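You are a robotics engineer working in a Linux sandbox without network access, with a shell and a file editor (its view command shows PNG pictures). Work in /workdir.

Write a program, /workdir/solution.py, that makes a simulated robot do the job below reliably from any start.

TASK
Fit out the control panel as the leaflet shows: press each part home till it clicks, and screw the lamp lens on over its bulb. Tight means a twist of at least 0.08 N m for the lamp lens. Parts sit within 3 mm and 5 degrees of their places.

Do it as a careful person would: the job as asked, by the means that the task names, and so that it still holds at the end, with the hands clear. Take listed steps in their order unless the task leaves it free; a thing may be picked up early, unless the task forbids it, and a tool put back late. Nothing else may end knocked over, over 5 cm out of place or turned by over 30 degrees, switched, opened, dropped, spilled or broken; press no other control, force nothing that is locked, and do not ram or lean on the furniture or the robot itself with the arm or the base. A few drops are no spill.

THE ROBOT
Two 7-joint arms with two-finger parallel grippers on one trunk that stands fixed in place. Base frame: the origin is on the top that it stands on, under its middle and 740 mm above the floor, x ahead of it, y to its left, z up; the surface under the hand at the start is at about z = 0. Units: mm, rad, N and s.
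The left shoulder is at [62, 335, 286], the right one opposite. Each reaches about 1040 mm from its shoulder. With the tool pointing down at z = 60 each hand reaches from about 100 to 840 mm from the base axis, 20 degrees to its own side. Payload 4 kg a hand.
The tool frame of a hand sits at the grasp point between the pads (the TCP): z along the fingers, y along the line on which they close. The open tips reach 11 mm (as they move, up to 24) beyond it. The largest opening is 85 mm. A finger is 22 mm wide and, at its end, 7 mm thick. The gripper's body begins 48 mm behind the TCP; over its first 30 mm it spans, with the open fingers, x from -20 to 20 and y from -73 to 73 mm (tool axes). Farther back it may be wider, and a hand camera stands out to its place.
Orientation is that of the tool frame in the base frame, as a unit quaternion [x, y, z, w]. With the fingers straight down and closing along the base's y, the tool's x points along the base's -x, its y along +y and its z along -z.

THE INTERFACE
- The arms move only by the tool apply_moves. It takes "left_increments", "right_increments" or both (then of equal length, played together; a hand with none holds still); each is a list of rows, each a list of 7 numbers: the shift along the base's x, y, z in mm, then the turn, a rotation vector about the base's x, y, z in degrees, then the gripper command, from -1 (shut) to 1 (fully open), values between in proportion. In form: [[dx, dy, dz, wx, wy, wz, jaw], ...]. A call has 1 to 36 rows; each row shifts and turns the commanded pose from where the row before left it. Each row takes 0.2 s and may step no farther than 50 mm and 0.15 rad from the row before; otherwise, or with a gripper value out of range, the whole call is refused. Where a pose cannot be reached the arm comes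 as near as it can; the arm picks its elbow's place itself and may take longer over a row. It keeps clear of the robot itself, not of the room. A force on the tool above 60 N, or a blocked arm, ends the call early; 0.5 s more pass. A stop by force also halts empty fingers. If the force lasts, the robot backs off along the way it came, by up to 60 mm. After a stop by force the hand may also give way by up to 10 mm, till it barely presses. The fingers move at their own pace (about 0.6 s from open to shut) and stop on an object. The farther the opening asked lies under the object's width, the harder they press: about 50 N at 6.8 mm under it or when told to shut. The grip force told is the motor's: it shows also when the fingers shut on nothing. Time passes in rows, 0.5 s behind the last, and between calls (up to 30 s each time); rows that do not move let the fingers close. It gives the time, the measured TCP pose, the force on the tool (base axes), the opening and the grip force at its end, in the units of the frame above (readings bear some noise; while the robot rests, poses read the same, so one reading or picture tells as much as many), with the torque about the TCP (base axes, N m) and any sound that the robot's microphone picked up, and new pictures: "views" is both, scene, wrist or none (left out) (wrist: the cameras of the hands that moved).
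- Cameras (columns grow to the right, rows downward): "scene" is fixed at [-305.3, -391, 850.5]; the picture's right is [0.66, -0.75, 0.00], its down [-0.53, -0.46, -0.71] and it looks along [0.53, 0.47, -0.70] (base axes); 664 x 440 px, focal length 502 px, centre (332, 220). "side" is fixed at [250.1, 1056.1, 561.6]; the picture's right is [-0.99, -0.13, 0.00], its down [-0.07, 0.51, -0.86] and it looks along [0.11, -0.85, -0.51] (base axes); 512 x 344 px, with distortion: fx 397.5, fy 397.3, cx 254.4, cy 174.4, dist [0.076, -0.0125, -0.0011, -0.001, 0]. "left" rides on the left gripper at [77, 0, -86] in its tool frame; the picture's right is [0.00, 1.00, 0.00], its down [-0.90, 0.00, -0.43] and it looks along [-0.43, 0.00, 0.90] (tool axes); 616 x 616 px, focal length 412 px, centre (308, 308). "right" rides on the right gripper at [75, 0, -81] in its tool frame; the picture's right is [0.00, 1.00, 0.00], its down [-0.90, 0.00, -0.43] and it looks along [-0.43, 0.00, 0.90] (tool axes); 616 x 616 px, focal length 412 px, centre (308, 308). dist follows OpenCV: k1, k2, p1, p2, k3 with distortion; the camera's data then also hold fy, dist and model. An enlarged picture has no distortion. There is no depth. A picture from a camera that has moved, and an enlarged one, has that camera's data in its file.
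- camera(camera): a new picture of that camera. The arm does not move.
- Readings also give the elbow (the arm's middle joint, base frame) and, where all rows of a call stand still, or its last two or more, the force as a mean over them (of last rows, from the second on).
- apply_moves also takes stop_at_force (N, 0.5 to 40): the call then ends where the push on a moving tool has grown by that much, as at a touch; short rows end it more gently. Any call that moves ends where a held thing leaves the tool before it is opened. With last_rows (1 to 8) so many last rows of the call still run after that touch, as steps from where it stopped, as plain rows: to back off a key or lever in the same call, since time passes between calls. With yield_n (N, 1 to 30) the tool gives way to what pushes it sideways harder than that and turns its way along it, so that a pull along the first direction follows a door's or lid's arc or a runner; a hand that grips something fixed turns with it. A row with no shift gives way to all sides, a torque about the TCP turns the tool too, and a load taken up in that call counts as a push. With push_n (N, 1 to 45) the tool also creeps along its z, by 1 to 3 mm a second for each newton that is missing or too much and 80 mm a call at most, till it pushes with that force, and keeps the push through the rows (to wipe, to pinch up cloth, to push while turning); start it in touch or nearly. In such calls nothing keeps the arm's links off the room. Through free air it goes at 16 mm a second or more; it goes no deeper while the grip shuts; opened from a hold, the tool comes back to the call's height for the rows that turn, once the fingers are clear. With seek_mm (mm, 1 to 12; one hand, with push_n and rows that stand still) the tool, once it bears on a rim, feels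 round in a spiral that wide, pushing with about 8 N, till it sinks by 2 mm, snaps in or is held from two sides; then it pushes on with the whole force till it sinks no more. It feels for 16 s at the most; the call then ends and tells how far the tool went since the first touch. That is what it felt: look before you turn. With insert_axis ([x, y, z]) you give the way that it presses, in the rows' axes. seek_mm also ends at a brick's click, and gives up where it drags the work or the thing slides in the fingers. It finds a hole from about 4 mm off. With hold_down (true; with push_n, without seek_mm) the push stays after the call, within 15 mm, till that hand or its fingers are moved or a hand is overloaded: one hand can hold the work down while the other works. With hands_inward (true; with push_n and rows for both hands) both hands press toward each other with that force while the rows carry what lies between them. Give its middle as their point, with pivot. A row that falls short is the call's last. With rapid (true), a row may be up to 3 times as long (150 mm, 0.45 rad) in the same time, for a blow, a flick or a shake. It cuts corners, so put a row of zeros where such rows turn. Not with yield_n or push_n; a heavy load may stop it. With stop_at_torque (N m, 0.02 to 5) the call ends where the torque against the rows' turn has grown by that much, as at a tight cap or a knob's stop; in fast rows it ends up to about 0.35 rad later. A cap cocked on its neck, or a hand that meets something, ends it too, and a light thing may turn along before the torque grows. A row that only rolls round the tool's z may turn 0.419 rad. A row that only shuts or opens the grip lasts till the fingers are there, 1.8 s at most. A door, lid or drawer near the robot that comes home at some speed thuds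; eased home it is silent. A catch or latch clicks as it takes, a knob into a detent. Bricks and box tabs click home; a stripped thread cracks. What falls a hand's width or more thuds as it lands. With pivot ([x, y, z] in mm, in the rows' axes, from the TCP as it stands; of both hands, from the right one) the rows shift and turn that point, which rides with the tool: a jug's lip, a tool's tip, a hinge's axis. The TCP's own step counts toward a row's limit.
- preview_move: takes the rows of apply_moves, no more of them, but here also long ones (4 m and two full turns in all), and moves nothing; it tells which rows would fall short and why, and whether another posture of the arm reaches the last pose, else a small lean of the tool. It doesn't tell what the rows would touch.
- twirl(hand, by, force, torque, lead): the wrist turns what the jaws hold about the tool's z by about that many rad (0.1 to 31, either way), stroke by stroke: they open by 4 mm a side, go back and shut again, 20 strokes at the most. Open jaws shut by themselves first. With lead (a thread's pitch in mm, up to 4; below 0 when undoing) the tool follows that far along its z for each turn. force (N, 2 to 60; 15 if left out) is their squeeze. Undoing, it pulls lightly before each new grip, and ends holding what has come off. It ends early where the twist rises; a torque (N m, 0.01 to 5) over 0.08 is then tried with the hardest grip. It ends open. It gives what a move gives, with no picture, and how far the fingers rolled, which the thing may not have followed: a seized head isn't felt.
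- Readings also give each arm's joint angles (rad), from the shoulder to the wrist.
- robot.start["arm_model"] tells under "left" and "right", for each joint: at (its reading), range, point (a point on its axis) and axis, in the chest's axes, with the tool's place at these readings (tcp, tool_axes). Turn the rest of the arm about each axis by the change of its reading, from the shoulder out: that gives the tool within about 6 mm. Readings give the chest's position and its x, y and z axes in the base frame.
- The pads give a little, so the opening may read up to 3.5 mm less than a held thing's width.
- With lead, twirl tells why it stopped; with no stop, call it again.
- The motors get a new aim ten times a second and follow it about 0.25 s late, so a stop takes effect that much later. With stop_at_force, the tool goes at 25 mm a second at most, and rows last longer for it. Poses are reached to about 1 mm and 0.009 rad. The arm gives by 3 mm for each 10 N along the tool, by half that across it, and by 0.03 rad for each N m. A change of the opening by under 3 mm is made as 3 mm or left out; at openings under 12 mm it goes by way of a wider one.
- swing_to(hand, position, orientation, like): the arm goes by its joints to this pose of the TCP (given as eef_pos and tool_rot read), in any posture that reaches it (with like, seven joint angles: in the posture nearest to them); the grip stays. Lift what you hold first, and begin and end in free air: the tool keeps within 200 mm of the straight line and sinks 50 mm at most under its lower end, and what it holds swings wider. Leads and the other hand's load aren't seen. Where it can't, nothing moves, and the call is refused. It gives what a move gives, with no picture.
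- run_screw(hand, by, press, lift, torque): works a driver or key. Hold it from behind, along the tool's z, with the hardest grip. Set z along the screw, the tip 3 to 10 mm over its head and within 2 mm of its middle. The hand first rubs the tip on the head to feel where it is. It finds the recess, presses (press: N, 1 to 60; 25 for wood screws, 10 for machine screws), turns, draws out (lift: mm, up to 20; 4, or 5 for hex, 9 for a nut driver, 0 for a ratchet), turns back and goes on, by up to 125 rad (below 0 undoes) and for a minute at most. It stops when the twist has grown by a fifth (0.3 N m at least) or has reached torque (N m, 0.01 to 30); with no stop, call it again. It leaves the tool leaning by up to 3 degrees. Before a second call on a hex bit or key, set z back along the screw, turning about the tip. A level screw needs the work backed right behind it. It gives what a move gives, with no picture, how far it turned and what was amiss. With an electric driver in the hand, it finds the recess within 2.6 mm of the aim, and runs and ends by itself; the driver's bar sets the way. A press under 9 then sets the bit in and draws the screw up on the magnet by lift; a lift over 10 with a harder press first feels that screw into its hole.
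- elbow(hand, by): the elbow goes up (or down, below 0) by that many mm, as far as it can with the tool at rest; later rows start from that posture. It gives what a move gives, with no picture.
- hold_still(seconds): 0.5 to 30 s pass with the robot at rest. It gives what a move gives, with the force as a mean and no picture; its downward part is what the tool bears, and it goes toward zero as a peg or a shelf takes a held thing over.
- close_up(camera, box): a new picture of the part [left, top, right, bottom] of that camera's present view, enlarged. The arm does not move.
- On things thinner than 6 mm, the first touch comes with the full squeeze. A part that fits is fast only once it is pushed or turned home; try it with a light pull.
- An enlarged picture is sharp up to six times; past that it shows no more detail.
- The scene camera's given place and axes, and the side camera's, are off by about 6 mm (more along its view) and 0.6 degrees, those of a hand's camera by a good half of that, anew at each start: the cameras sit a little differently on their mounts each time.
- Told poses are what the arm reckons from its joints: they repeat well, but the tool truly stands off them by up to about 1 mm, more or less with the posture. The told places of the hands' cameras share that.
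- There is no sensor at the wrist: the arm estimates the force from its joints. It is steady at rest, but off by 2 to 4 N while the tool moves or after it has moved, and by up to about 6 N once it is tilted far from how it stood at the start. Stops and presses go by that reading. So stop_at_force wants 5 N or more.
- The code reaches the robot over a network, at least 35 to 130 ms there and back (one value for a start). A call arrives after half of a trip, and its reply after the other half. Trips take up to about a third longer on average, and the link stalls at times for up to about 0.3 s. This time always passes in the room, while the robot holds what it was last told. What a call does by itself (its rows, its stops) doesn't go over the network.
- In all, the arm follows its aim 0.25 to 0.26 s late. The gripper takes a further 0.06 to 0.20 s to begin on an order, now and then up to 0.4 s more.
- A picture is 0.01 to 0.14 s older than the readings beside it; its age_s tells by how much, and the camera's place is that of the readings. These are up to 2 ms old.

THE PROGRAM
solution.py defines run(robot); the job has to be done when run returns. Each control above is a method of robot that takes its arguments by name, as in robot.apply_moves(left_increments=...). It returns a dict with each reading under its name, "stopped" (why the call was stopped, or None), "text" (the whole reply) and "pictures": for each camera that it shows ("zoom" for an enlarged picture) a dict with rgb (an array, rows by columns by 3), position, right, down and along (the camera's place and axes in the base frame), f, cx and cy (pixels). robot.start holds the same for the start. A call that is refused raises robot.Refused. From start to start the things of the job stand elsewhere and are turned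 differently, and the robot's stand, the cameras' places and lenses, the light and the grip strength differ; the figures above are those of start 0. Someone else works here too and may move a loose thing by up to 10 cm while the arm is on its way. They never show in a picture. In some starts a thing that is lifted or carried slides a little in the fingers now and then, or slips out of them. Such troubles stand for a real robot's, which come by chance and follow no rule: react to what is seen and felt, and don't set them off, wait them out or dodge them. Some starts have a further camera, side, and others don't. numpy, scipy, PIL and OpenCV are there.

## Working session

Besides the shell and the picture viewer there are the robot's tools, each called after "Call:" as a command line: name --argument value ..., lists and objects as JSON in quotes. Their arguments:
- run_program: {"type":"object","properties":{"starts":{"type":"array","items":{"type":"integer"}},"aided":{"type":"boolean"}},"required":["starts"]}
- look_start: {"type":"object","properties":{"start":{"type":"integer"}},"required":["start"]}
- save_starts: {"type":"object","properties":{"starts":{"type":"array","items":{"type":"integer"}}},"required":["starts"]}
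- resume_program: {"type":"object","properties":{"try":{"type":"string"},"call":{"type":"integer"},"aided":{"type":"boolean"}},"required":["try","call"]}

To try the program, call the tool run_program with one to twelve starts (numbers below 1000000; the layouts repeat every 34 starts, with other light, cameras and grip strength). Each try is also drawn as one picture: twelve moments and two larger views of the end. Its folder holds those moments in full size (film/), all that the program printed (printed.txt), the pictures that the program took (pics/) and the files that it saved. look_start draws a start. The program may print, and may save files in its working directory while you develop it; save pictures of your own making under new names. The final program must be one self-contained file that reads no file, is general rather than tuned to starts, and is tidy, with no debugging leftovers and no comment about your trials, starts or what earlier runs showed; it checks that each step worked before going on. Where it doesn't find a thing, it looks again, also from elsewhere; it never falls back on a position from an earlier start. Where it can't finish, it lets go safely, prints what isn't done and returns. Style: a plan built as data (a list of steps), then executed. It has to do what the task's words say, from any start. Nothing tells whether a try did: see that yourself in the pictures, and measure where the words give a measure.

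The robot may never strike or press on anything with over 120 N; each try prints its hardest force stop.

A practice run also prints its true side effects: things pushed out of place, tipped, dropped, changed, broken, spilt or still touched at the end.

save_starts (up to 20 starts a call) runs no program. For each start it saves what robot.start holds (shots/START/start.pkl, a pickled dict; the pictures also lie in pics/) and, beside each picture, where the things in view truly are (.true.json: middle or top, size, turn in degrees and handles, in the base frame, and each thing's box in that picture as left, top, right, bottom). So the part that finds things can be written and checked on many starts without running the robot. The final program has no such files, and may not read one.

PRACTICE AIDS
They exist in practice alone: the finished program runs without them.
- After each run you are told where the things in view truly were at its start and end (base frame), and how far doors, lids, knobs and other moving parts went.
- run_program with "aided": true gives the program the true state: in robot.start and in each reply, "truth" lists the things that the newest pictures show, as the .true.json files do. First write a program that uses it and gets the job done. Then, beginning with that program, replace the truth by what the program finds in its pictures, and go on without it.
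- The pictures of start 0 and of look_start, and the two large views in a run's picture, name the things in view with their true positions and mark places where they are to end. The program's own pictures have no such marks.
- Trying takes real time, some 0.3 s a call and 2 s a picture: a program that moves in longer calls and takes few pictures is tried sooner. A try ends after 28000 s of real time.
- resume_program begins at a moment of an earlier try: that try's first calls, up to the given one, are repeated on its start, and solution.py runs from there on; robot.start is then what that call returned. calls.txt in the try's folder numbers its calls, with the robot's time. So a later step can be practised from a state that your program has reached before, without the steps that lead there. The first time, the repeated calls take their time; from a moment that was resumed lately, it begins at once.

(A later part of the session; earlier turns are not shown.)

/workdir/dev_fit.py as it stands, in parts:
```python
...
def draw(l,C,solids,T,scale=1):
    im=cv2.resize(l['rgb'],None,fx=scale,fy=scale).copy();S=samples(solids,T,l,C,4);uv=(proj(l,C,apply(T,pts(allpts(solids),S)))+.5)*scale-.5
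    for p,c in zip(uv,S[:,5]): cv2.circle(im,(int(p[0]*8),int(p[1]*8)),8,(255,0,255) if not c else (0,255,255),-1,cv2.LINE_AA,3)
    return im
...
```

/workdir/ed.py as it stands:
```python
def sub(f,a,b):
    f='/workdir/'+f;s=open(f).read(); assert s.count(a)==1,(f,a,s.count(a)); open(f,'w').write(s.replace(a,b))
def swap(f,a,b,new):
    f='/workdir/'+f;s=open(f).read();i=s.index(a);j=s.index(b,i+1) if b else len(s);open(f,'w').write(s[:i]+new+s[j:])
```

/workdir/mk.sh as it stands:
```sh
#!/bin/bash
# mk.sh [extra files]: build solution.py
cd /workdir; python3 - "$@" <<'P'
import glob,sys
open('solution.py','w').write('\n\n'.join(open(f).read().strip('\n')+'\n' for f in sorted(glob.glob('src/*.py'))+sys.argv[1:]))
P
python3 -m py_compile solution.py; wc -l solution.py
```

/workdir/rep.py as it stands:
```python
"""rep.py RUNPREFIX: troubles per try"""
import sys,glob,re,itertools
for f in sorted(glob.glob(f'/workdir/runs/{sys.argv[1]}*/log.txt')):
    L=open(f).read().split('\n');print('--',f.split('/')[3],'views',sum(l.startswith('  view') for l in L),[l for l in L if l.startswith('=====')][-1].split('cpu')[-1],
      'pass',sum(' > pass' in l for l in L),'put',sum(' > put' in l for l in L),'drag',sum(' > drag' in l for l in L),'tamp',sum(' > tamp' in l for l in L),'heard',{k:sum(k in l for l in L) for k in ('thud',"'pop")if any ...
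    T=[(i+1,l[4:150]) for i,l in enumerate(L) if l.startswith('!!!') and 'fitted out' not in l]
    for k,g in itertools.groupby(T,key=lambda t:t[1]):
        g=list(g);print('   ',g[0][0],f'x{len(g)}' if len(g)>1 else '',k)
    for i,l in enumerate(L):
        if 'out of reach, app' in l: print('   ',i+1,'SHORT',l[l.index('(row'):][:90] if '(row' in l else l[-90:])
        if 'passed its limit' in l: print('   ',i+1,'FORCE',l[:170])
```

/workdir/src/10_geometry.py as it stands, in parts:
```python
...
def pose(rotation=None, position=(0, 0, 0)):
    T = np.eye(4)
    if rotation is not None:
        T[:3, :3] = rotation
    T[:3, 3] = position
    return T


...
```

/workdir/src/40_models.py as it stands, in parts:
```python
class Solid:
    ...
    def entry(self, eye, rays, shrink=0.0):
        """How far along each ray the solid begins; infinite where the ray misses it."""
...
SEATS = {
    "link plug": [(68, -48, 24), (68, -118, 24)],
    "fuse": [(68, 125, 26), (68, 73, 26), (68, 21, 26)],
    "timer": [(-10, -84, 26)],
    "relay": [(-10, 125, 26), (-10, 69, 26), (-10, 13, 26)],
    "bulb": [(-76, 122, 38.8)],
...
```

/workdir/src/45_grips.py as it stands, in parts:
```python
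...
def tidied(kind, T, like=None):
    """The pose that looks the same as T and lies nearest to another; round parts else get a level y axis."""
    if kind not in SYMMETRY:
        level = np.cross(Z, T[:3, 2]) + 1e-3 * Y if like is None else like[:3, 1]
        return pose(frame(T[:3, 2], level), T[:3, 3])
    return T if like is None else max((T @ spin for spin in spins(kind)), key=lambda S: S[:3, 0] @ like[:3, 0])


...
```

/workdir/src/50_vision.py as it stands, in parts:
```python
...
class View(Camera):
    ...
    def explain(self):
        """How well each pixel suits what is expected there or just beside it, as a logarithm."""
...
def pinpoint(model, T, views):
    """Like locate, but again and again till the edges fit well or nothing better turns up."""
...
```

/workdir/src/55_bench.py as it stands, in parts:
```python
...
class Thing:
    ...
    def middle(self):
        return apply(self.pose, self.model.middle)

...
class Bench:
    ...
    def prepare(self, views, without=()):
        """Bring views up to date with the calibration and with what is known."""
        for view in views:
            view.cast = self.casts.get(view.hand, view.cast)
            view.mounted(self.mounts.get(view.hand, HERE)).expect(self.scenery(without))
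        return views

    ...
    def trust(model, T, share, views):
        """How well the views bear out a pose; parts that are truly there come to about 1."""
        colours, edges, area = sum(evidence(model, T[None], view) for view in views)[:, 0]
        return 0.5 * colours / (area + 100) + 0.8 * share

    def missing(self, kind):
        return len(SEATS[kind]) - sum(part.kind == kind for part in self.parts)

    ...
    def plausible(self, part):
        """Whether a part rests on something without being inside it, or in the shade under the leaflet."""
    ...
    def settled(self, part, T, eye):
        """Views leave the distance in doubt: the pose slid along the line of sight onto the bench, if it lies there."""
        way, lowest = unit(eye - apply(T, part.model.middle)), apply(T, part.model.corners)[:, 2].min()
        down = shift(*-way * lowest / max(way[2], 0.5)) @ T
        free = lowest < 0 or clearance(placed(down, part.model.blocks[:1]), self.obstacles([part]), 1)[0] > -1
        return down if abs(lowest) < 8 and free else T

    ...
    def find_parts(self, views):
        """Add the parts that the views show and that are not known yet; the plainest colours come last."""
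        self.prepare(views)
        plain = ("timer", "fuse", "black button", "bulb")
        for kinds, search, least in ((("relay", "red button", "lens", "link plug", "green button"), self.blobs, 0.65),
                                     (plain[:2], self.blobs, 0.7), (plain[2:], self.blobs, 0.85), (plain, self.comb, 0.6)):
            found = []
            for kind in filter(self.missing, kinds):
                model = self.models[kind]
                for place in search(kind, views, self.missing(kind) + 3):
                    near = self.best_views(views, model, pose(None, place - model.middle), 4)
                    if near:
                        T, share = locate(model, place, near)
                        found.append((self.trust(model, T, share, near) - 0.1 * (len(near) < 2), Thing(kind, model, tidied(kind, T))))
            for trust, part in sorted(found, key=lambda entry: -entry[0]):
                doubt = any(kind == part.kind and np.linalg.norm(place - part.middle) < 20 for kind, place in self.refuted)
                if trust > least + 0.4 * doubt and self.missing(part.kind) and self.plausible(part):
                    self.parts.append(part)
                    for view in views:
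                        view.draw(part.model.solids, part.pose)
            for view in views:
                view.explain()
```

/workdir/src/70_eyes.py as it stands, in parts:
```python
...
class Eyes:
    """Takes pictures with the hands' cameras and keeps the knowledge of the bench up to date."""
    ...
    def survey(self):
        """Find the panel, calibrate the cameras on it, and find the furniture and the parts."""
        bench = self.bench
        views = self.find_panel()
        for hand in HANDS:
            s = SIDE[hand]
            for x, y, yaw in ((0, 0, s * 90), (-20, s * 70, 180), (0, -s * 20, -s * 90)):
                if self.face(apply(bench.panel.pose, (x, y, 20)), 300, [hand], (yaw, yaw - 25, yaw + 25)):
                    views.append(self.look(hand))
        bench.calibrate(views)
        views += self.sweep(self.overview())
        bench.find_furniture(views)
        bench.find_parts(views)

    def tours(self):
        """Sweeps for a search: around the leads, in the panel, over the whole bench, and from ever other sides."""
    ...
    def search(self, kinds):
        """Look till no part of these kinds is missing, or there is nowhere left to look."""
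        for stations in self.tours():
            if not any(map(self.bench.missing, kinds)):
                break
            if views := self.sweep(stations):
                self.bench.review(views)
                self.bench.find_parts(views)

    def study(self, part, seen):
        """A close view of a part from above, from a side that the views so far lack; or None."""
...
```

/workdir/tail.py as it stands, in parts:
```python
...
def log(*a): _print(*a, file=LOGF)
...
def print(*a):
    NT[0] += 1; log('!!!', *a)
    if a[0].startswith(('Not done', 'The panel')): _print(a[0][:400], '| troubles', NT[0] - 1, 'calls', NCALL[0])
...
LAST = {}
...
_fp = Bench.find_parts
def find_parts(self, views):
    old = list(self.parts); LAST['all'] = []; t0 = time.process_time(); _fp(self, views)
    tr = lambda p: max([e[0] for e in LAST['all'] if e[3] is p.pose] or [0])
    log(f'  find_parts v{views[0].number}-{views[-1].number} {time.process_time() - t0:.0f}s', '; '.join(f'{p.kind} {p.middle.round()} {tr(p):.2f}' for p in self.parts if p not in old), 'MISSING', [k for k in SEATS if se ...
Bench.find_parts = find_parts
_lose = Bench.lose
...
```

View /workdir/pics/a.png

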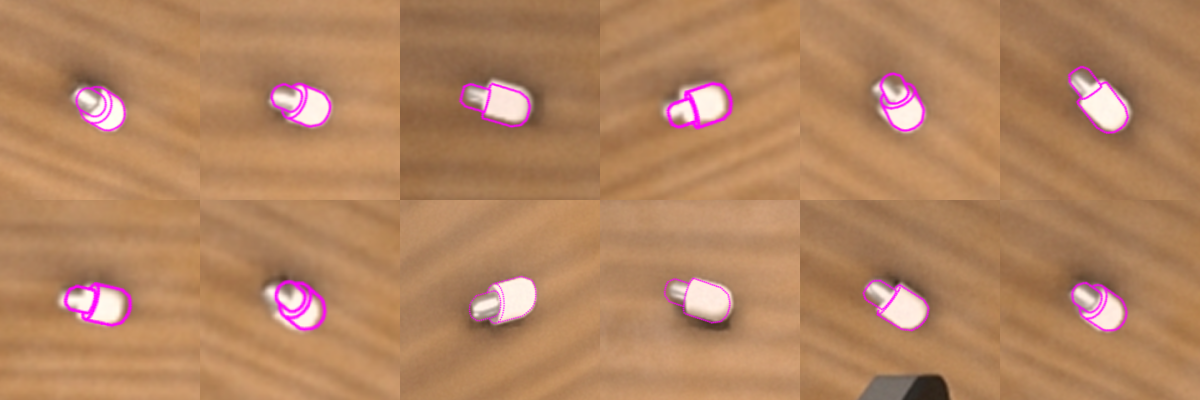

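```bash
cd /workdir && python3 - <<'E'
from ed import *
sub('src/55_bench.py','''        """Add the parts that the views show and that are not known yet; the plainest colours come last."""
        self.prepare(views)
        plain = ("timer", "fuse", "black button", "bulb")
''','''        """Add the parts that the views show and that are not known yet; the plainest colours come last.
        Gives the finds that were too faint to be added."""
        self.prepare(views)
        plain, faint = ("timer", "fuse", "black button", "bulb"), []
''')
sub('src/55_bench.py','''                if trust > least + 0.4 * doubt and self.missing(part.kind) and self.plausible(part):
                    self.parts.append(part)
                    for view in views:
                        view.draw(part.model.solids, part.pose)
            for view in views:
                view.explain()
''','''                if trust > least + 0.4 * doubt and self.missing(part.kind) and self.plausible(part):
                    self.parts.append(part)
                    for view in views:
                        view.draw(part.model.solids, part.pose)
                elif trust > 0.5 and not doubt:
                    faint.append((trust, part))
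            for view in views:
                view.explain()
        return [part for _, part in sorted(faint, key=lambda entry: -entry[0])]
''')
sub('src/70_eyes.py','''        bench.find_parts(views)

    def tours''','''        self.confirm(bench.find_parts(views))

    def confirm(self, finds):
        """Take a close look at the best of some faint finds, and add those that prove to be missing parts."""
        bench, tried = self.bench, []
        for part in finds:
            fresh = all(np.linalg.norm(part.middle - place) > 20 for kind, place in tried if kind == part.kind)
            if len(tried) < 6 and fresh and bench.missing(part.kind) and bench.plausible(part):
                tried.append((part.kind, part.middle))
                if view := self.study(part, []):
                    T, share = pinpoint(part.model, part.pose, bench.prepare([view]))
                    part.pose = tidied(part.kind, bench.settled(part, T, view.eye))
                    if bench.trust(part.model, T, share, [view]) > 0.85 and share > 0.6 and bench.plausible(part):
                        bench.parts.append(part)
                    else:
                        bench.refuted.append(tried[-1])

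    def tours''')
sub('src/70_eyes.py','                self.bench.find_parts(views)\n','                self.confirm(self.bench.find_parts(views))\n')
sub('tail.py','t0 = time.process_time(); _fp(self, views)','t0 = time.process_time(); r = _fp(self, views)')
sub('tail.py',"""[k for k in SEATS if self.missing(k)])
""","""[k for k in SEATS if self.missing(k)], 'FAINT', [(p.kind, *p.middle.round()) for p in r if self.missing(p.kind)][:8])
    return r
_cf = Eyes.confirm
def confirm(self, finds):
    old = list(self.bench.parts); LAST['all'] = []; _cf(self, finds)
    if LAST['all']: log('  confirm', [(round(e[0], 2), round(e[1], 2)) for e in LAST['all']], [(p.kind, *p.middle.round()) for p in self.bench.parts if p not in old])
Eyes.confirm = confirm
""")
sub('tail.py',"if e[3] is p.pose]","if e[2] is p.model and np.linalg.norm(e[3][:3, 3] - p.pose[:3, 3]) < 0.1]")
E
./mk.sh tail.py
```

```text
2521 solution.py
```

Call:
run_program --starts '[18,19,20,21,23,24,25,26]' --aided true

```text
start 18: the program ran to its end; ended at 1922 s after 1008 calls; force stops 0; side effects: none; picture: runs/021_start18/film.png
truly, at the start (base frame, mm): porcelain fuse middle [187.0, 706.0, 12.0], turned -61.0 degrees; porcelain fuse middle [200.0, 423.0, 14.0], turned 14.0 degrees; porcelain fuse middle [320.0, 705.0, 12.0], turned -133.0 degrees; link plug middle [333.0, 571.0, 7.0], turned -95.0 degrees; link plug middle [393.0, 451.0, 7.0], turned -43.0 degrees; blue relay middle [98.0, -23.0, 11.0], turned 52.0 degrees; blue relay middle [363.0, -48.0, 11.0], turned -99.0 degrees; blue relay middle [114.0, 55.0, 11.0], turned 119.0 degrees; brake timer middle [-9.0, -175.0, 22.0], turned 68.0 degrees; pilot bulb middle [316.0, 4.0, 7.0], turned -92.0 degrees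; lamp lens middle [-41.0, 384.0, 15.0], turned 107.0 degrees; green button head middle [297.0, -228.0, 8.0], turned -68.0 degrees; black button head middle [139.0, -146.0, 8.0], turned 16.0 degrees; red button head middle [260.0, 43.0, 12.0], turned 0.0 degrees; leaflet middle [555.0, 277.0, 133.0], turned -95.0 degrees; relay holder middle [264.0, -79.0, 9.0], turned -95.0 degrees
truly, at the end (base frame, mm): porcelain fuse middle [338.0, 355.0, 35.0], turned -90.0 degrees; porcelain fuse middle [202.0, 426.0, 13.0], turned 18.0 degrees; porcelain fuse middle [338.0, 303.0, 35.0], turned 90.0 degrees; link plug middle [338.0, 182.0, 31.0], turned 90.0 degrees; link plug middle [338.0, 112.0, 30.0], turned 90.0 degrees; blue relay middle [261.0, 355.0, 40.0], turned 90.0 degrees; blue relay middle [260.0, 299.0, 40.0], turned 90.0 degrees; blue relay middle [260.0, 243.0, 40.0], turned -90.0 degrees; brake timer middle [260.0, 146.0, 47.0], turned -90.0 degrees; pilot bulb middle [194.0, 352.0, 42.0], turned 132.0 degrees; lamp lens middle [194.0, 352.0, 46.0], turned -128.0 degrees; black button head middle [194.0, 192.0, 38.0], turned -73.0 degrees; red button head middle [194.0, 112.0, 42.0], turned 1.0 degrees; leaflet middle [519.0, -700.0, 133.0], turned -90.0 degrees; fuse holder middle [235.0, 540.0, 9.0], turned -90.0 degrees; cork gasket middle [265.0, -790.0, 16.0], turned -90.0 degrees
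Not done: press in fuse 3 of 3 (no room can be made at the fuse) | troubles 19 calls 1002

start 19: the program ran to its end; ended at 1411 s after 767 calls; force stops 0; side effects: none; picture: runs/021_start19/film.png
truly, at the start (base frame, mm): porcelain fuse middle [29.0, 212.0, 12.0], turned -114.0 degrees; porcelain fuse middle [501.0, 340.0, 12.0], turned -58.0 degrees; porcelain fuse middle [159.0, 114.0, 12.0], turned -18.0 degrees; link plug middle [392.0, 208.0, 15.0], turned 147.0 degrees; link plug middle [319.0, 216.0, 7.0], turned -109.0 degrees; blue relay middle [471.0, -219.0, 11.0], turned -126.0 degrees; blue relay middle [370.0, -169.0, 11.0], turned -122.0 degrees; blue relay middle [298.0, -96.0, 19.0], turned -180.0 degrees; brake timer middle [129.0, -18.0, 22.0], turned 80.0 degrees; pilot bulb middle [247.0, -433.0, 7.0], turned -175.0 degrees; lamp lens middle [425.0, 293.0, 15.0], turned -160.0 degrees; green button head middle [283.0, -166.0, 8.0], turned 79.0 degrees; black button head middle [151.0, -225.0, 8.0], turned 46.0 degrees; red button head middle [167.0, -388.0, 12.0], turned 21.0 degrees; leaflet middle [583.0, 63.0, 133.0], turned -92.0 degrees; relay holder middle [330.0, -280.0, 9.0], turned -90.0 degrees
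truly, at the end (base frame, mm): porcelain fuse middle [388.0, 155.0, 35.0], turned -90.0 degrees; porcelain fuse middle [388.0, 103.0, 35.0], turned 90.0 degrees; porcelain fuse middle [388.0, 51.0, 35.0], turned 90.0 degrees; link plug middle [388.0, -88.0, 31.0], turned 90.0 degrees; link plug middle [388.0, -18.0, 30.0], turned 90.0 degrees; blue relay middle [310.0, 99.0, 40.0], turned 90.0 degrees; blue relay middle [310.0, 155.0, 40.0], turned -90.0 degrees; blue relay middle [310.0, 43.0, 40.0], turned -90.0 degrees; brake timer middle [310.0, -54.0, 47.0], turned -90.0 degrees; pilot bulb middle [244.0, 152.0, 42.0], turned -79.0 degrees; lamp lens middle [244.0, 152.0, 46.0], turned 4.0 degrees; green button head middle [244.0, 72.0, 38.0], turned 110.0 degrees; black button head middle [244.0, -8.0, 38.0], turned 76.0 degrees; red button head middle [244.0, -88.0, 42.0], turned -9.0 degrees; fuse holder middle [285.0, 340.0, 9.0], turned -90.0 degrees; relay holder middle [330.0, -280.0, 9.0], turned -90.0 degrees
The panel is fitted out. | troubles 2 calls 765

start 20: the program ran to its end; ended at 1265 s after 664 calls; force stops 0; side effects: none; picture: runs/021_start20/film.png
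truly, at the start (base frame, mm): porcelain fuse middle [127.0, 238.0, 12.0], turned 10.0 degrees; porcelain fuse middle [397.0, 248.0, 12.0], turned 6.0 degrees; porcelain fuse middle [559.0, 302.0, 12.0], turned 53.0 degrees; link plug middle [176.0, 64.0, 7.0], turned 12.0 degrees; link plug middle [408.0, 324.0, 7.0], turned 56.0 degrees; blue relay middle [151.0, -51.0, 11.0], turned -99.0 degrees; blue relay middle [209.0, -487.0, 11.0], turned 109.0 degrees; blue relay middle [409.0, -391.0, 11.0], turned 91.0 degrees; brake timer middle [60.0, -170.0, 22.0], turned 106.0 degrees; pilot bulb middle [235.0, -410.0, 7.0], turned 157.0 degrees; lamp lens middle [436.0, 177.0, 15.0], turned -13.0 degrees; green button head middle [183.0, 7.0, 8.0], turned -86.0 degrees; black button head middle [178.0, -150.0, 8.0], turned -114.0 degrees; red button head middle [335.0, -207.0, 12.0], turned 73.0 degrees; leaflet middle [585.0, -36.0, 133.0], turned -87.0 degrees; relay holder middle [330.0, -330.0, 9.0], turned -90.0 degrees
truly, at the end (base frame, mm): porcelain fuse middle [388.0, 1.0, 35.0], turned -90.0 degrees; porcelain fuse middle [388.0, 53.0, 35.0], turned 90.0 degrees; porcelain fuse middle [388.0, 105.0, 35.0], turned 90.0 degrees; link plug middle [388.0, -68.0, 30.0], turned -90.0 degrees; link plug middle [388.0, -138.0, 30.0], turned -90.0 degrees; blue relay middle [310.0, 49.0, 40.0], turned -90.0 degrees; blue relay middle [310.0, 105.0, 40.0], turned -90.0 degrees; blue relay middle [310.0, -7.0, 40.0], turned -90.0 degrees; brake timer middle [310.0, -104.0, 47.0], turned -90.0 degrees; pilot bulb middle [244.0, 102.0, 42.0], turned -8.0 degrees; lamp lens middle [244.0, 102.0, 46.0], turned -177.0 degrees; green button head middle [244.0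, 22.0, 38.0], turned -86.0 degrees; black button head middle [244.0, -58.0, 38.0], turned -112.0 degrees; red button head middle [244.0, -138.0, 42.0], turned 163.0 degrees; relay holder middle [330.0, -330.0, 9.0], turned -90.0 degrees; fuse holder middle [285.0, 290.0, 9.0], turned -90.0 degrees
The panel is fitted out. | troubles 1 calls 658

start 21: the program ran to its end; ended at 1106 s after 593 calls; force stops 0; side effects: none; picture: runs/021_start21/film.png
truly, at the start (base frame, mm): porcelain fuse middle [601.0, 339.0, 12.0], turned 91.0 degrees; porcelain fuse middle [429.0, 381.0, 12.0], turned -6.0 degrees; porcelain fuse middle [138.0, 148.0, 12.0], turned 32.0 degrees; link plug middle [175.0, 381.0, 7.0], turned 93.0 degrees; link plug middle [190.0, 516.0, 7.0], turned -85.0 degrees; blue relay middle [163.0, -249.0, 11.0], turned 40.0 degrees; blue relay middle [389.0, -118.0, 13.0], turned -123.0 degrees; blue relay middle [451.0, -17.0, 11.0], turned 89.0 degrees; brake timer middle [456.0, -207.0, 22.0], turned 174.0 degrees; pilot bulb middle [398.0, -361.0, 7.0], turned -179.0 degrees; lamp lens middle [128.0, 244.0, 15.0], turned 125.0 degrees; green button head middle [443.0, -288.0, 8.0], turned 23.0 degrees; black button head middle [317.0, -103.0, 8.0], turned 175.0 degrees; red button head middle [142.0, -180.0, 12.0], turned -107.0 degrees; leaflet middle [601.0, 50.0, 133.0], turned -84.0 degrees; relay holder middle [330.0, -230.0, 9.0], turned -90.0 degrees
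truly, at the end (base frame, mm): porcelain fuse middle [388.0, 153.0, 35.0], turned 90.0 degrees; porcelain fuse middle [388.0, 205.0, 35.0], turned 90.0 degrees; porcelain fuse middle [388.0, 101.0, 35.0], turned 90.0 degrees; link plug middle [388.0, -38.0, 30.0], turned -90.0 degrees; link plug middle [388.0, 32.0, 30.0], turned 90.0 degrees; blue relay middle [310.0, 149.0, 40.0], turned -90.0 degrees; blue relay middle [310.0, 205.0, 40.0], turned 90.0 degrees; blue relay middle [310.0, 93.0, 40.0], turned 90.0 degrees; brake timer middle [310.0, -4.0, 47.0], turned -90.0 degrees; pilot bulb middle [244.0, 202.0, 42.0], turned -121.0 degrees; lamp lens middle [244.0, 202.0, 46.0], turned 93.0 degrees; green button head middle [244.0, 122.0, 38.0], turned 83.0 degrees; black button head middle [244.0, 42.0, 38.0], turned 174.0 degrees; red button head middle [244.0, -38.0, 42.0], turned -107.0 degrees; fuse holder middle [266.0, 430.0, 9.0], turned -74.0 degrees
The panel is fitted out. | troubles 2 calls 593

start 23: the program ran to its end; ended at 1032 s after 558 calls; force stops 0; side effects: none; picture: runs/021_start23/film.png
truly, at the start (base frame, mm): porcelain fuse middle [314.0, 455.0, 12.0], turned -87.0 degrees; porcelain fuse middle [393.0, 180.0, 12.0], turned 88.0 degrees; porcelain fuse middle [17.0, 201.0, 12.0], turned -96.0 degrees; link plug middle [397.0, 352.0, 7.0], turned 85.0 degrees; link plug middle [225.0, 238.0, 7.0], turned -98.0 degrees; blue relay middle [185.0, -366.0, 11.0], turned 112.0 degrees; blue relay middle [347.0, -438.0, 11.0], turned -86.0 degrees; blue relay middle [394.0, -226.0, 11.0], turned 174.0 degrees; brake timer middle [331.0, -210.0, 22.0], turned -48.0 degrees; pilot bulb middle [438.0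, -402.0, 7.0], turned 62.0 degrees; lamp lens middle [297.0, 174.0, 15.0], turned 154.0 degrees; green button head middle [451.0, -211.0, 8.0], turned -84.0 degrees; black button head middle [489.0, -269.0, 8.0], turned 49.0 degrees; red button head middle [106.0, -63.0, 12.0], turned 11.0 degrees; leaflet middle [596.0, 61.0, 133.0], turned -87.0 degrees; relay holder middle [324.0, -336.0, 9.0], turned -86.0 degrees
truly, at the end (base frame, mm): porcelain fuse middle [388.0, 105.0, 35.0], turned 90.0 degrees; porcelain fuse middle [388.0, 1.0, 35.0], turned 90.0 degrees; porcelain fuse middle [388.0, 53.0, 35.0], turned -90.0 degrees; link plug middle [388.0, -138.0, 30.0], turned 90.0 degrees; link plug middle [388.0, -68.0, 30.0], turned 90.0 degrees; blue relay middle [310.0, 105.0, 40.0], turned 90.0 degrees; blue relay middle [310.0, 49.0, 40.0], turned -90.0 degrees; blue relay middle [310.0, -7.0, 40.0], turned -90.0 degrees; brake timer middle [310.0, -104.0, 47.0], turned -90.0 degrees; pilot bulb middle [244.0, 102.0, 42.0], turned -89.0 degrees; lamp lens middle [244.0, 102.0, 46.0], turned 152.0 degrees; green button head middle [244.0, 22.0, 38.0], turned -25.0 degrees; black button head middle [244.0, -58.0, 38.0], turned 110.0 degrees; red button head middle [244.0, -138.0, 42.0], turned -49.0 degrees; relay holder middle [324.0, -336.0, 9.0], turned -86.0 degrees; fuse holder middle [311.0, 303.0, 9.0], turned -88.0 degrees
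The panel is fitted out. | troubles 0 calls 557

start 24: the program ran to its end; ended at 1201 s after 617 calls; force stops 0; side effects: none; picture: runs/021_start24/film.png
truly, at the start (base frame, mm): porcelain fuse middle [338.0, 251.0, 12.0], turned -103.0 degrees; porcelain fuse middle [436.0, -28.0, 13.0], turned 35.0 degrees; porcelain fuse middle [142.0, 35.0, 12.0], turned 25.0 degrees; link plug middle [284.0, 272.0, 7.0], turned -114.0 degrees; link plug middle [233.0, -29.0, 11.0], turned -179.0 degrees; blue relay middle [365.0, -363.0, 26.0], turned -56.0 degrees; blue relay middle [130.0, -549.0, 11.0], turned -95.0 degrees; blue relay middle [231.0, -594.0, 11.0], turned 150.0 degrees; brake timer middle [76.0, -435.0, 22.0], turned 112.0 degrees; pilot bulb middle [343.0, -674.0, 7.0], turned 156.0 degrees; green button head middle [295.0, -715.0, 8.0], turned -83.0 degrees; black button head middle [492.0, -447.0, 8.0], turned -115.0 degrees; red button head middle [210.0, -429.0, 12.0], turned 83.0 degrees; leaflet middle [603.0, -183.0, 133.0], turned -92.0 degrees; relay holder middle [330.0, -530.0, 9.0], turned -90.0 degrees; fuse holder middle [288.0, 69.0, 9.0], turned -87.0 degrees
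truly, at the end (base frame, mm): porcelain fuse middle [388.0, -147.0, 35.0], turned -90.0 degrees; porcelain fuse middle [388.0, -95.0, 35.0], turned -90.0 degrees; porcelain fuse middle [388.0, -199.0, 35.0], turned -90.0 degrees; link plug middle [388.0, -268.0, 30.0], turned 90.0 degrees; link plug middle [388.0, -338.0, 30.0], turned -90.0 degrees; blue relay middle [310.0, -95.0, 40.0], turned -90.0 degrees; blue relay middle [310.0, -207.0, 40.0], turned -90.0 degrees; blue relay middle [310.0, -151.0, 40.0], turned -90.0 degrees; brake timer middle [310.0, -304.0, 47.0], turned -90.0 degrees; pilot bulb middle [244.0, -98.0, 42.0], turned -157.0 degrees; lamp lens middle [244.0, -98.0, 46.0], turned 81.0 degrees; green button head middle [244.0, -178.0, 38.0], turned 67.0 degrees; black button head middle [244.0, -258.0, 38.0], turned -26.0 degrees; red button head middle [244.0, -338.0, 42.0], turned 113.0 degrees; relay holder middle [330.0, -530.0, 9.0], turned -90.0 degrees; leaflet middle [579.0, 720.0, 133.0], turned -90.0 degrees
The panel is fitted out. | troubles 1 calls 613

start 25: the program crashed; ended at 2905 s after 1402 calls; force stops 0; side effects: none; picture: runs/021_start25/film.png
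truly, at the start (base frame, mm): porcelain fuse middle [426.0, 439.0, 12.0], turned 81.0 degrees; porcelain fuse middle [449.0, 267.0, 12.0], turned -14.0 degrees; porcelain fuse middle [297.0, 454.0, 12.0], turned -77.0 degrees; link plug middle [109.0, 171.0, 7.0], turned -154.0 degrees; link plug middle [175.0, -51.0, 7.0], turned 76.0 degrees; blue relay middle [451.0, -403.0, 11.0], turned -149.0 degrees; blue relay middle [286.0, -54.0, 18.0], turned 180.0 degrees; blue relay middle [372.0, -202.0, 17.0], turned -59.0 degrees; brake timer middle [145.0, -445.0, 22.0], turned -51.0 degrees; pilot bulb middle [444.0, -302.0, 7.0], turned -101.0 degrees; lamp lens middle [98.0, 127.0, 15.0], turned -117.0 degrees; green button head middle [289.0, -214.0, 8.0], turned -64.0 degrees; black button head middle [142.0, -214.0, 8.0], turned -164.0 degrees; red button head middle [312.0, -461.0, 12.0], turned -78.0 degrees; leaflet middle [620.0, -18.0, 133.0], turned -88.0 degrees; fuse holder middle [199.0, 266.0, 9.0], turned -93.0 degrees
truly, at the end (base frame, mm): porcelain fuse middle [426.0, 439.0, 12.0], turned 81.0 degrees; porcelain fuse middle [449.0, 267.0, 12.0], turned -14.0 degrees; porcelain fuse middle [297.0, 454.0, 12.0], turned -77.0 degrees; link plug middle [109.0, 171.0, 7.0], turned -154.0 degrees; link plug middle [175.0, -51.0, 7.0], turned 76.0 degrees; blue relay middle [451.0, -403.0, 11.0], turned -149.0 degrees; blue relay middle [284.0, -50.0, 18.0], turned 180.0 degrees; blue relay middle [372.0, -202.0, 17.0], turned -59.0 degrees; brake timer middle [145.0, -445.0, 22.0], turned -51.0 degrees; lamp lens middle [98.0, 127.0, 15.0], turned -117.0 degrees; green button head middle [289.0, -214.0, 8.0], turned -64.0 degrees; black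 button head middle [142.0, -214.0, 8.0], turned -164.0 degrees; red button head middle [312.0, -461.0, 12.0], turned -78.0 degrees; relay holder middle [330.0, -330.0, 9.0], turned -90.0 degrees; leaflet middle [620.0, -18.0, 133.0], turned -88.0 degrees; fuse holder middle [199.0, 266.0, 9.0], turned -93.0 degrees
call cap

start 26: the program ran to its end; ended at 1107 s after 595 calls; force stops 0; side effects: none; picture: runs/021_start26/film.png
truly, at the start (base frame, mm): porcelain fuse middle [414.0, 327.0, 12.0], turned -34.0 degrees; porcelain fuse middle [172.0, 12.0, 12.0], turned -118.0 degrees; porcelain fuse middle [486.0, 256.0, 12.0], turned 143.0 degrees; link plug middle [337.0, 437.0, 7.0], turned 28.0 degrees; link plug middle [396.0, 213.0, 7.0], turned 148.0 degrees; blue relay middle [381.0, -201.0, 17.0], turned -108.0 degrees; blue relay middle [229.0, -322.0, 11.0], turned 84.0 degrees; blue relay middle [434.0, -417.0, 11.0], turned 134.0 degrees; brake timer middle [63.0, -201.0, 22.0], turned -94.0 degrees; pilot bulb middle [398.0, -311.0, 7.0], turned 75.0 degrees; lamp lens middle [70.0, 62.0, 15.0], turned -57.0 degrees; green button head middle [318.0, -517.0, 8.0], turned -98.0 degrees; black button head middle [190.0, -230.0, 8.0], turned -15.0 degrees; red button head middle [117.0, -85.0, 12.0], turned -52.0 degrees; leaflet middle [554.0, -22.0, 133.0], turned -91.0 degrees; relay holder middle [306.0, -331.0, 9.0], turned -100.0 degrees
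truly, at the end (base frame, mm): porcelain fuse middle [388.0, 1.0, 35.0], turned 90.0 degrees; porcelain fuse middle [388.0, 105.0, 35.0], turned 90.0 degrees; porcelain fuse middle [388.0, 53.0, 35.0], turned -90.0 degrees; link plug middle [388.0, -68.0, 31.0], turned 90.0 degrees; link plug middle [388.0, -138.0, 30.0], turned 90.0 degrees; blue relay middle [310.0, 49.0, 40.0], turned -90.0 degrees; blue relay middle [310.0, 105.0, 40.0], turned 90.0 degrees; blue relay middle [310.0, -7.0, 40.0], turned -90.0 degrees; brake timer middle [310.0, -104.0, 47.0], turned -90.0 degrees; pilot bulb middle [244.0, 102.0, 42.0], turned 34.0 degrees; lamp lens middle [244.0, 102.0, 46.0], turned 92.0 degrees; green button head middle [244.0, 22.0, 38.0], turned 21.0 degrees; black button head middle [244.0, -58.0, 38.0], turned -16.0 degrees; red button head middle [244.0, -138.0, 42.0], turned 8.0 degrees; relay holder middle [306.0, -331.0, 9.0], turned -100.0 degrees; fuse holder middle [285.0, 290.0, 9.0], turned -90.0 degrees
The panel is fitted out. | troubles 1 calls 594
```

```bash
cd /workdir; python3 rep.py 021 | cut -c1-150 | awk '/^--/{n=0} n++<9'; grep -E "find_parts|confirm|LOSE|=====" runs/021_start25/log.txt | head -8 | cut -c1-620
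```

```text
-- 021_start18 views 183  268 call 1000 pass 11 put 3 drag 2 tamp 0 heard {}
    149  press in fuse 1 of 3: the fuse isn't where it was
    243  press in fuse 2 of 3: no room can be made at the fuse
    306 x8 press in fuse 3 of 3: no room can be made at the fuse
    513  press in relay 1 of 3: the right hand finds no way to [134.  23.  96.]
    920 x8 press in fuse 3 of 3: no room can be made at the fuse
    1088  Not done: press in fuse 3 of 3 (no room can be made at the fuse)
-- 021_start19 views 104  115 call 763 pass 13 put 4 drag 2 tamp 0 heard {}
    556  press in relay 3 of 3: the relay has left the right hand
    577  press in relay 3 of 3: the right hand closed to 0 mm, not on the relay as planned
-- 021_start20 views 80  97 call 656 pass 12 put 3 drag 1 tamp 0 heard {}
    248  press in fuse 3 of 3: the fuse isn't where it was
-- 021_start21 views 80  87 call 591 pass 10 put 0 drag 1 tamp 0 heard {}
    221  press in fuse 2 of 3: the right hand met something on its way to the fuse
    270  press in fuse 3 of 3: the fuse isn't where it was
-- 021_start23 views 69  75 call 555 pass 11 put 0 drag 0 tamp 0 heard {}
-- 021_start24 views 75  95 call 609 pass 10 put 1 drag 0 tamp 0 heard {}
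    255  press in fuse 3 of 3: the fuse isn't where it was
-- 021_start25 views 389  347 call 1258 pass 0 put 0 drag 2 tamp 0 heard {}
    67 x5 press in link plug 1 of 2: no room can be made at the relay
    192  press in link plug 1 of 2: the fingers find no room at the relay
    204 x2 press in link plug 1 of 2: no room can be made at the relay
    243 x8 press in link plug 2 of 2: no room can be made at the relay
    409 x8 press in fuse 1 of 3: no room can be made at the relay
    559 x8 press in fuse 2 of 3: no room can be made at the relay
    712 x8 press in fuse 3 of 3: no room can be made at the relay
    860 x8 press in the timer: no room can be made at the relay
-- 021_start26 views 73  85 call 591 pass 11 put 1 drag 0 tamp 0 heard {}
    105  press in link plug 2 of 2: the left hand met something on its way to the link plug
===== survey the bench cpu 4 call 0
  find_parts v1-18 22s red button [ 311. -460.   13.] 1.51; green button [ 289. -213.    8.] 1.41; lens [ 98. 127.  14.] 1.37; link plug [179. -51.   8.] 1.31; relay [ 366. -204.   17.] 1.26; link plug [108. 175.   8.] 1.20; relay [ 445. -406.   10.] 1.18; relay [286. -47.  18.] 1.15; fuse [298. 450.  11.] 1.27; fuse [453. 266.  12.] 1.23; fuse [427. 445.  12.] 1.16; bulb [ 444. -297.    7.] 1.18; black button [ 142. -213.    8.] 1.03 MISSING ['timer'] FAINT [('timer', 146.0, -447.0, 22.0)]
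  confirm [(0.95, 0.85)] [('timer', 147.0, -447.0, 22.0)]
===== press in link plug 1 of 2 cpu 39 call 72
  LOSE relay [286. -47.  16.]
  find_parts v22-24 1s relay [286. -47.  16.] 1.15 MISSING [] FAINT []
  LOSE relay [286. -47.  17.]
  find_parts v27-29 1s relay [286. -47.  15.] 1.09 MISSING [] FAINT []
```

```bash
cd /workdir && sed -n '58,68p;140,192p' runs/021_start25/log.txt | grep -vE "swing|^  view" | cut -c1-150 | head -44; grep -n "inspect fuse" runs/021_start18/log.txt | head -8 | cut -c1-150; python3 - <<'E'
import re,subprocess
a=[int(x) for x in re.findall(r'inspect relay v\[(\d+)',open('/workdir/runs/021_start25/log.txt').read())]
b=[int(x) for x in re.findall(r'inspect fuse v\[(?:\d+, )*(\d+)\]',open('/workdir/runs/021_start18/log.txt').read())]
print(a[:6],b[:10])
import cv2,numpy as np
ims=[cv2.imread(f'/workdir/runs/021_start25/o{n:03d}.jpg') for n in (a[0],a[0]+1)]+[cv2.imread(f'/workdir/runs/021_start18/o{n:03d}.jpg') for n in b[4:6]]
cv2.imwrite('/workdir/pics/a.png',np.hstack([cv2.resize(i,(400,400)) for i in ims if i is not None]))
E
```

```text
 > pick_up relay [286. -47.  18.] None
  [73 170s] apply right d[ 33.7 431.3  38.9] n13 jaw85  -> [286.1 -15.  156.1] F[ 1. -1. -1.] w85.1/0  
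  inspect relay v[20] trust 1.24 share 0.96 moved [-0.1 -0.5 -0.4] turned 0.9 TRUTH off [-0.2  0.2 -0.8] tilt 89/89 
  [76 177s] apply right d[-21.8 -55.6  -0.1] n19 jaw85  -> [264.8 -69.9 155.9] F[ 2. -0.  0.] w85.1/0  
  inspect relay v[20, 21] trust 1.25 share 0.94 moved [-0.1  0.1 -0.9] turned 1.3 TRUTH off [-0.3  0.3 -1.8] tilt 89/89 
 > make_room relay [286. -47.  16.] None
  LOSE relay [286. -47.  16.]
!!! press in link plug 1 of 2: no room can be made at the relay
  [80 184s] apply right d[11.  15.7 80.8] n3 jaw85  -> [275.9 -54.  237.7] F[ 2. -1. -0.] w85.1/0  
  LOSE relay [286. -47.  17.]
!!! press in link plug 1 of 2: no room can be made at the relay
  [150 317s] apply right d[-10.2  23.1  83.6] n7 jaw85  -> [298.5 -46.9 237. ] F[ 0. -2.  0.] w85.1/0  
  [153 322s] apply right d[ -5.2 -10.7  -0.3] n9 jaw85  -> [293.  -57.3 236.2] F[0. 0. 0.] w85.1/0  
  [156 324s] apply right d[2.6 2.1 0.7] n3 jaw85  -> [295.4 -55.6 237.4] F[ 0. -2. -1.] w85.1/0  
  find_parts v42-44 1s relay [286. -47.  16.] 1.14 MISSING [] FAINT []
 > pick_up relay [286. -47.  16.] None
  [159 330s] apply right d[ 23.    9.2 -83. ] n7 jaw85  -> [318.2 -46.8 154. ] F[1. 0. 0.] w85.1/0  
  inspect relay v[45] trust 1.17 share 0.90 moved [-0.1  0.7  1.7] turned 4.3 TRUTH off [-0.2  1.  -1.2] tilt 86/89 
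  [162 336s] apply right d[-54.2 -23.5   1.8] n19 jaw85  -> [263.5 -69.3 155.4] F[ 1. -2. -0.] w85.1/0  
  inspect relay v[45, 46] trust 1.24 share 0.93 moved [-0.1 -0.6 -0.4] turned 3.7 TRUTH off [-0.4  0.4 -1.2] tilt 89/89 
 > make_room relay [286. -47.  17.] None
 > drag relay [286. -47.  17.] None
  [165 340s] apply right d[ 22.5  22.  -32.9] n3 jaw85  -> [285.8 -46.9 122.9] F[ 0. -1. -1.] w85.1/0  
  [166 342s] apply right d[0. 0. 0.] n1 jaw0  -> [285.7 -46.7 122.6] F[ 0. -1. -0.] w0.0/23  
  [167 345s] apply right d[  0.4  -0.4 -54.2] n11 jaw0 {'stop_at_force': 10} -> [285.8 -47.2  69.1] F[0. 1. 1.] w0.0/23  
  [168 347s] apply right d[  0.3   0.1 -20.7] n11 jaw0 {'stop_at_force': 6} -> [286.2 -47.4  54.6] F[-1. -2.  1.] w0.0/23 stopped in row 11 (right han
  [169 350s] apply right d[10.4  6.   0. ] n11 jaw0 {'push_n': 8} -> [295.9 -41.1  54. ] F[-2. -2.  7.] w0.0/34  
  [170 352s] apply right d[ 0.  0. 15.] n3 jaw0 {'stop_at_force': 25} -> [295.7 -41.4  66. ] F[ 1. -2. -1.] w0.0/23  
  [171 353s] apply right d[ 0.2  0.3 56.4] n2 jaw0  -> [296.  -40.8 122.9] F[ 0. -1. -1.] w0.0/23  
 > pick_up relay [294. -42.  17.] None
  [172 357s] apply right d[  34.  -519.2  217.1] n15 jaw0  -> [ 330.9 -559.3  340. ] F[ 1. -0. -1.] w0.0/22  
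  [173 362s] apply left d[ -35.7 -570.8 -183.2] n16 jaw85  -> [295.6 -10.2 158.5] F[ 1. -0.  0.] w85.1/0  
  inspect relay v[47] trust 1.18 share 0.91 moved [-9.   2.  -0.7] turned 0.4 TRUTH off [-0.1  0.2 -1.9] tilt 89/89 
  [176 368s] apply left d[ 34.3 570.3 181.5] n15 jaw85  -> [329.1 561.  340.2] F[0. 0. 0.] w85.1/0  
  [177 371s] apply right d[ -44.5  486.9 -185. ] n14 jaw0  -> [285.5 -72.  155.5] F[ 2. -2.  0.] w0.0/23  
  [178 373s] apply right d[0. 0. 0.] n1 jaw85  -> [286.2 -73.5 155.1] F[ 1. -1. -1.] w84.8/0  
  inspect relay v[47, 48] trust 1.25 share 0.94 moved [-0.1 -0.2  0.5] turned 0.5 TRUTH off [-0.1 -0.  -1.4] tilt 89/89 
 > make_room relay [285. -40.  17.] None
 > drag relay [285. -40.  17.] None
  [181 378s] apply right d[ -0.8  33.  -32.9] n2 jaw85  -> [285.1 -40.1 121.6] F[ 1. -1. -1.] w84.8/0  
  [182 379s] apply right d[0. 0. 0.] n1 jaw0  -> [285.1 -40.3 121.8] F[ 1. -1.  0.] w0.0/26  
  [183 382s] apply right d[  0.3  -0.2 -53.6] n11 jaw0 {'stop_at_force': 10} -> [285.2 -40.2  68.6] F[ 1. -2. -0.] w0.0/25  
  [184 385s] apply right d[  0.2  -0.3 -20.4] n11 jaw0 {'stop_at_force': 6} -> [285.2 -39.8  53.6] F[ 1. -1. -0.] w0.0/25 stopped in row 11 (right han
  [185 388s] apply right d[10.4 -6.   0. ] n11 jaw0 {'push_n': 8} -> [294.8 -44.   53.7] F[-3.  1.  9.] w0.0/34  
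148:  inspect fuse v[27, 28] trust -1.07 share 0.04 moved [ 4.8 -7.2 16.9] turned 95.5 TRUTH off [-26.3  59.1  -0.4] tilt 99/100 RAISED
161:  inspect fuse v[32] trust 1.31 share 0.97 moved [0.3 0.2 0.8] turned 1.5 TRUTH off [0.8 0.3 0. ] tilt 98/100 
214:  inspect fuse v[36] trust 1.44 share 0.98 moved [-0.2  0.5 -0.6] turned 1.0 TRUTH off [ 0.4 -0.3  0.1] tilt 67/67 
217:  inspect fuse v[36, 37] trust 1.45 share 0.97 moved [-0.3 -0.1 -0.6] turned 0.2 TRUTH off [ 0.3 -0.4 -0. ] tilt 67/67 
236:  inspect fuse v[38] trust 1.09 share 0.85 moved [-6.7 -2.5 -2.7] turned 17.4 TRUTH off [ 0.1 -0.7 -0.3] tilt 84/82 
240:  inspect fuse v[38, 39] trust 1.26 share 0.91 moved [ 0.1  0.1 -0.2] turned 1.2 TRUTH off [ 0.4 -0.7 -0.2] tilt 83/82 
255:  inspect fuse v[43] trust 1.28 share 0.89 moved [-0.1 -0.2  1. ] turned 1.7 TRUTH off [ 0.4 -0.7 -0.1] tilt 101/100 
300:  inspect fuse v[47] trust 1.16 share 0.79 moved [-0.8  0.4 -0.2] turned 1.1 TRUTH off [ 0.3 -0.4 -0.1] tilt 83/82 
[20, 20, 25, 25, 30, 30] [28, 32, 36, 37, 38, 39, 43, 47, 48, 52]
```

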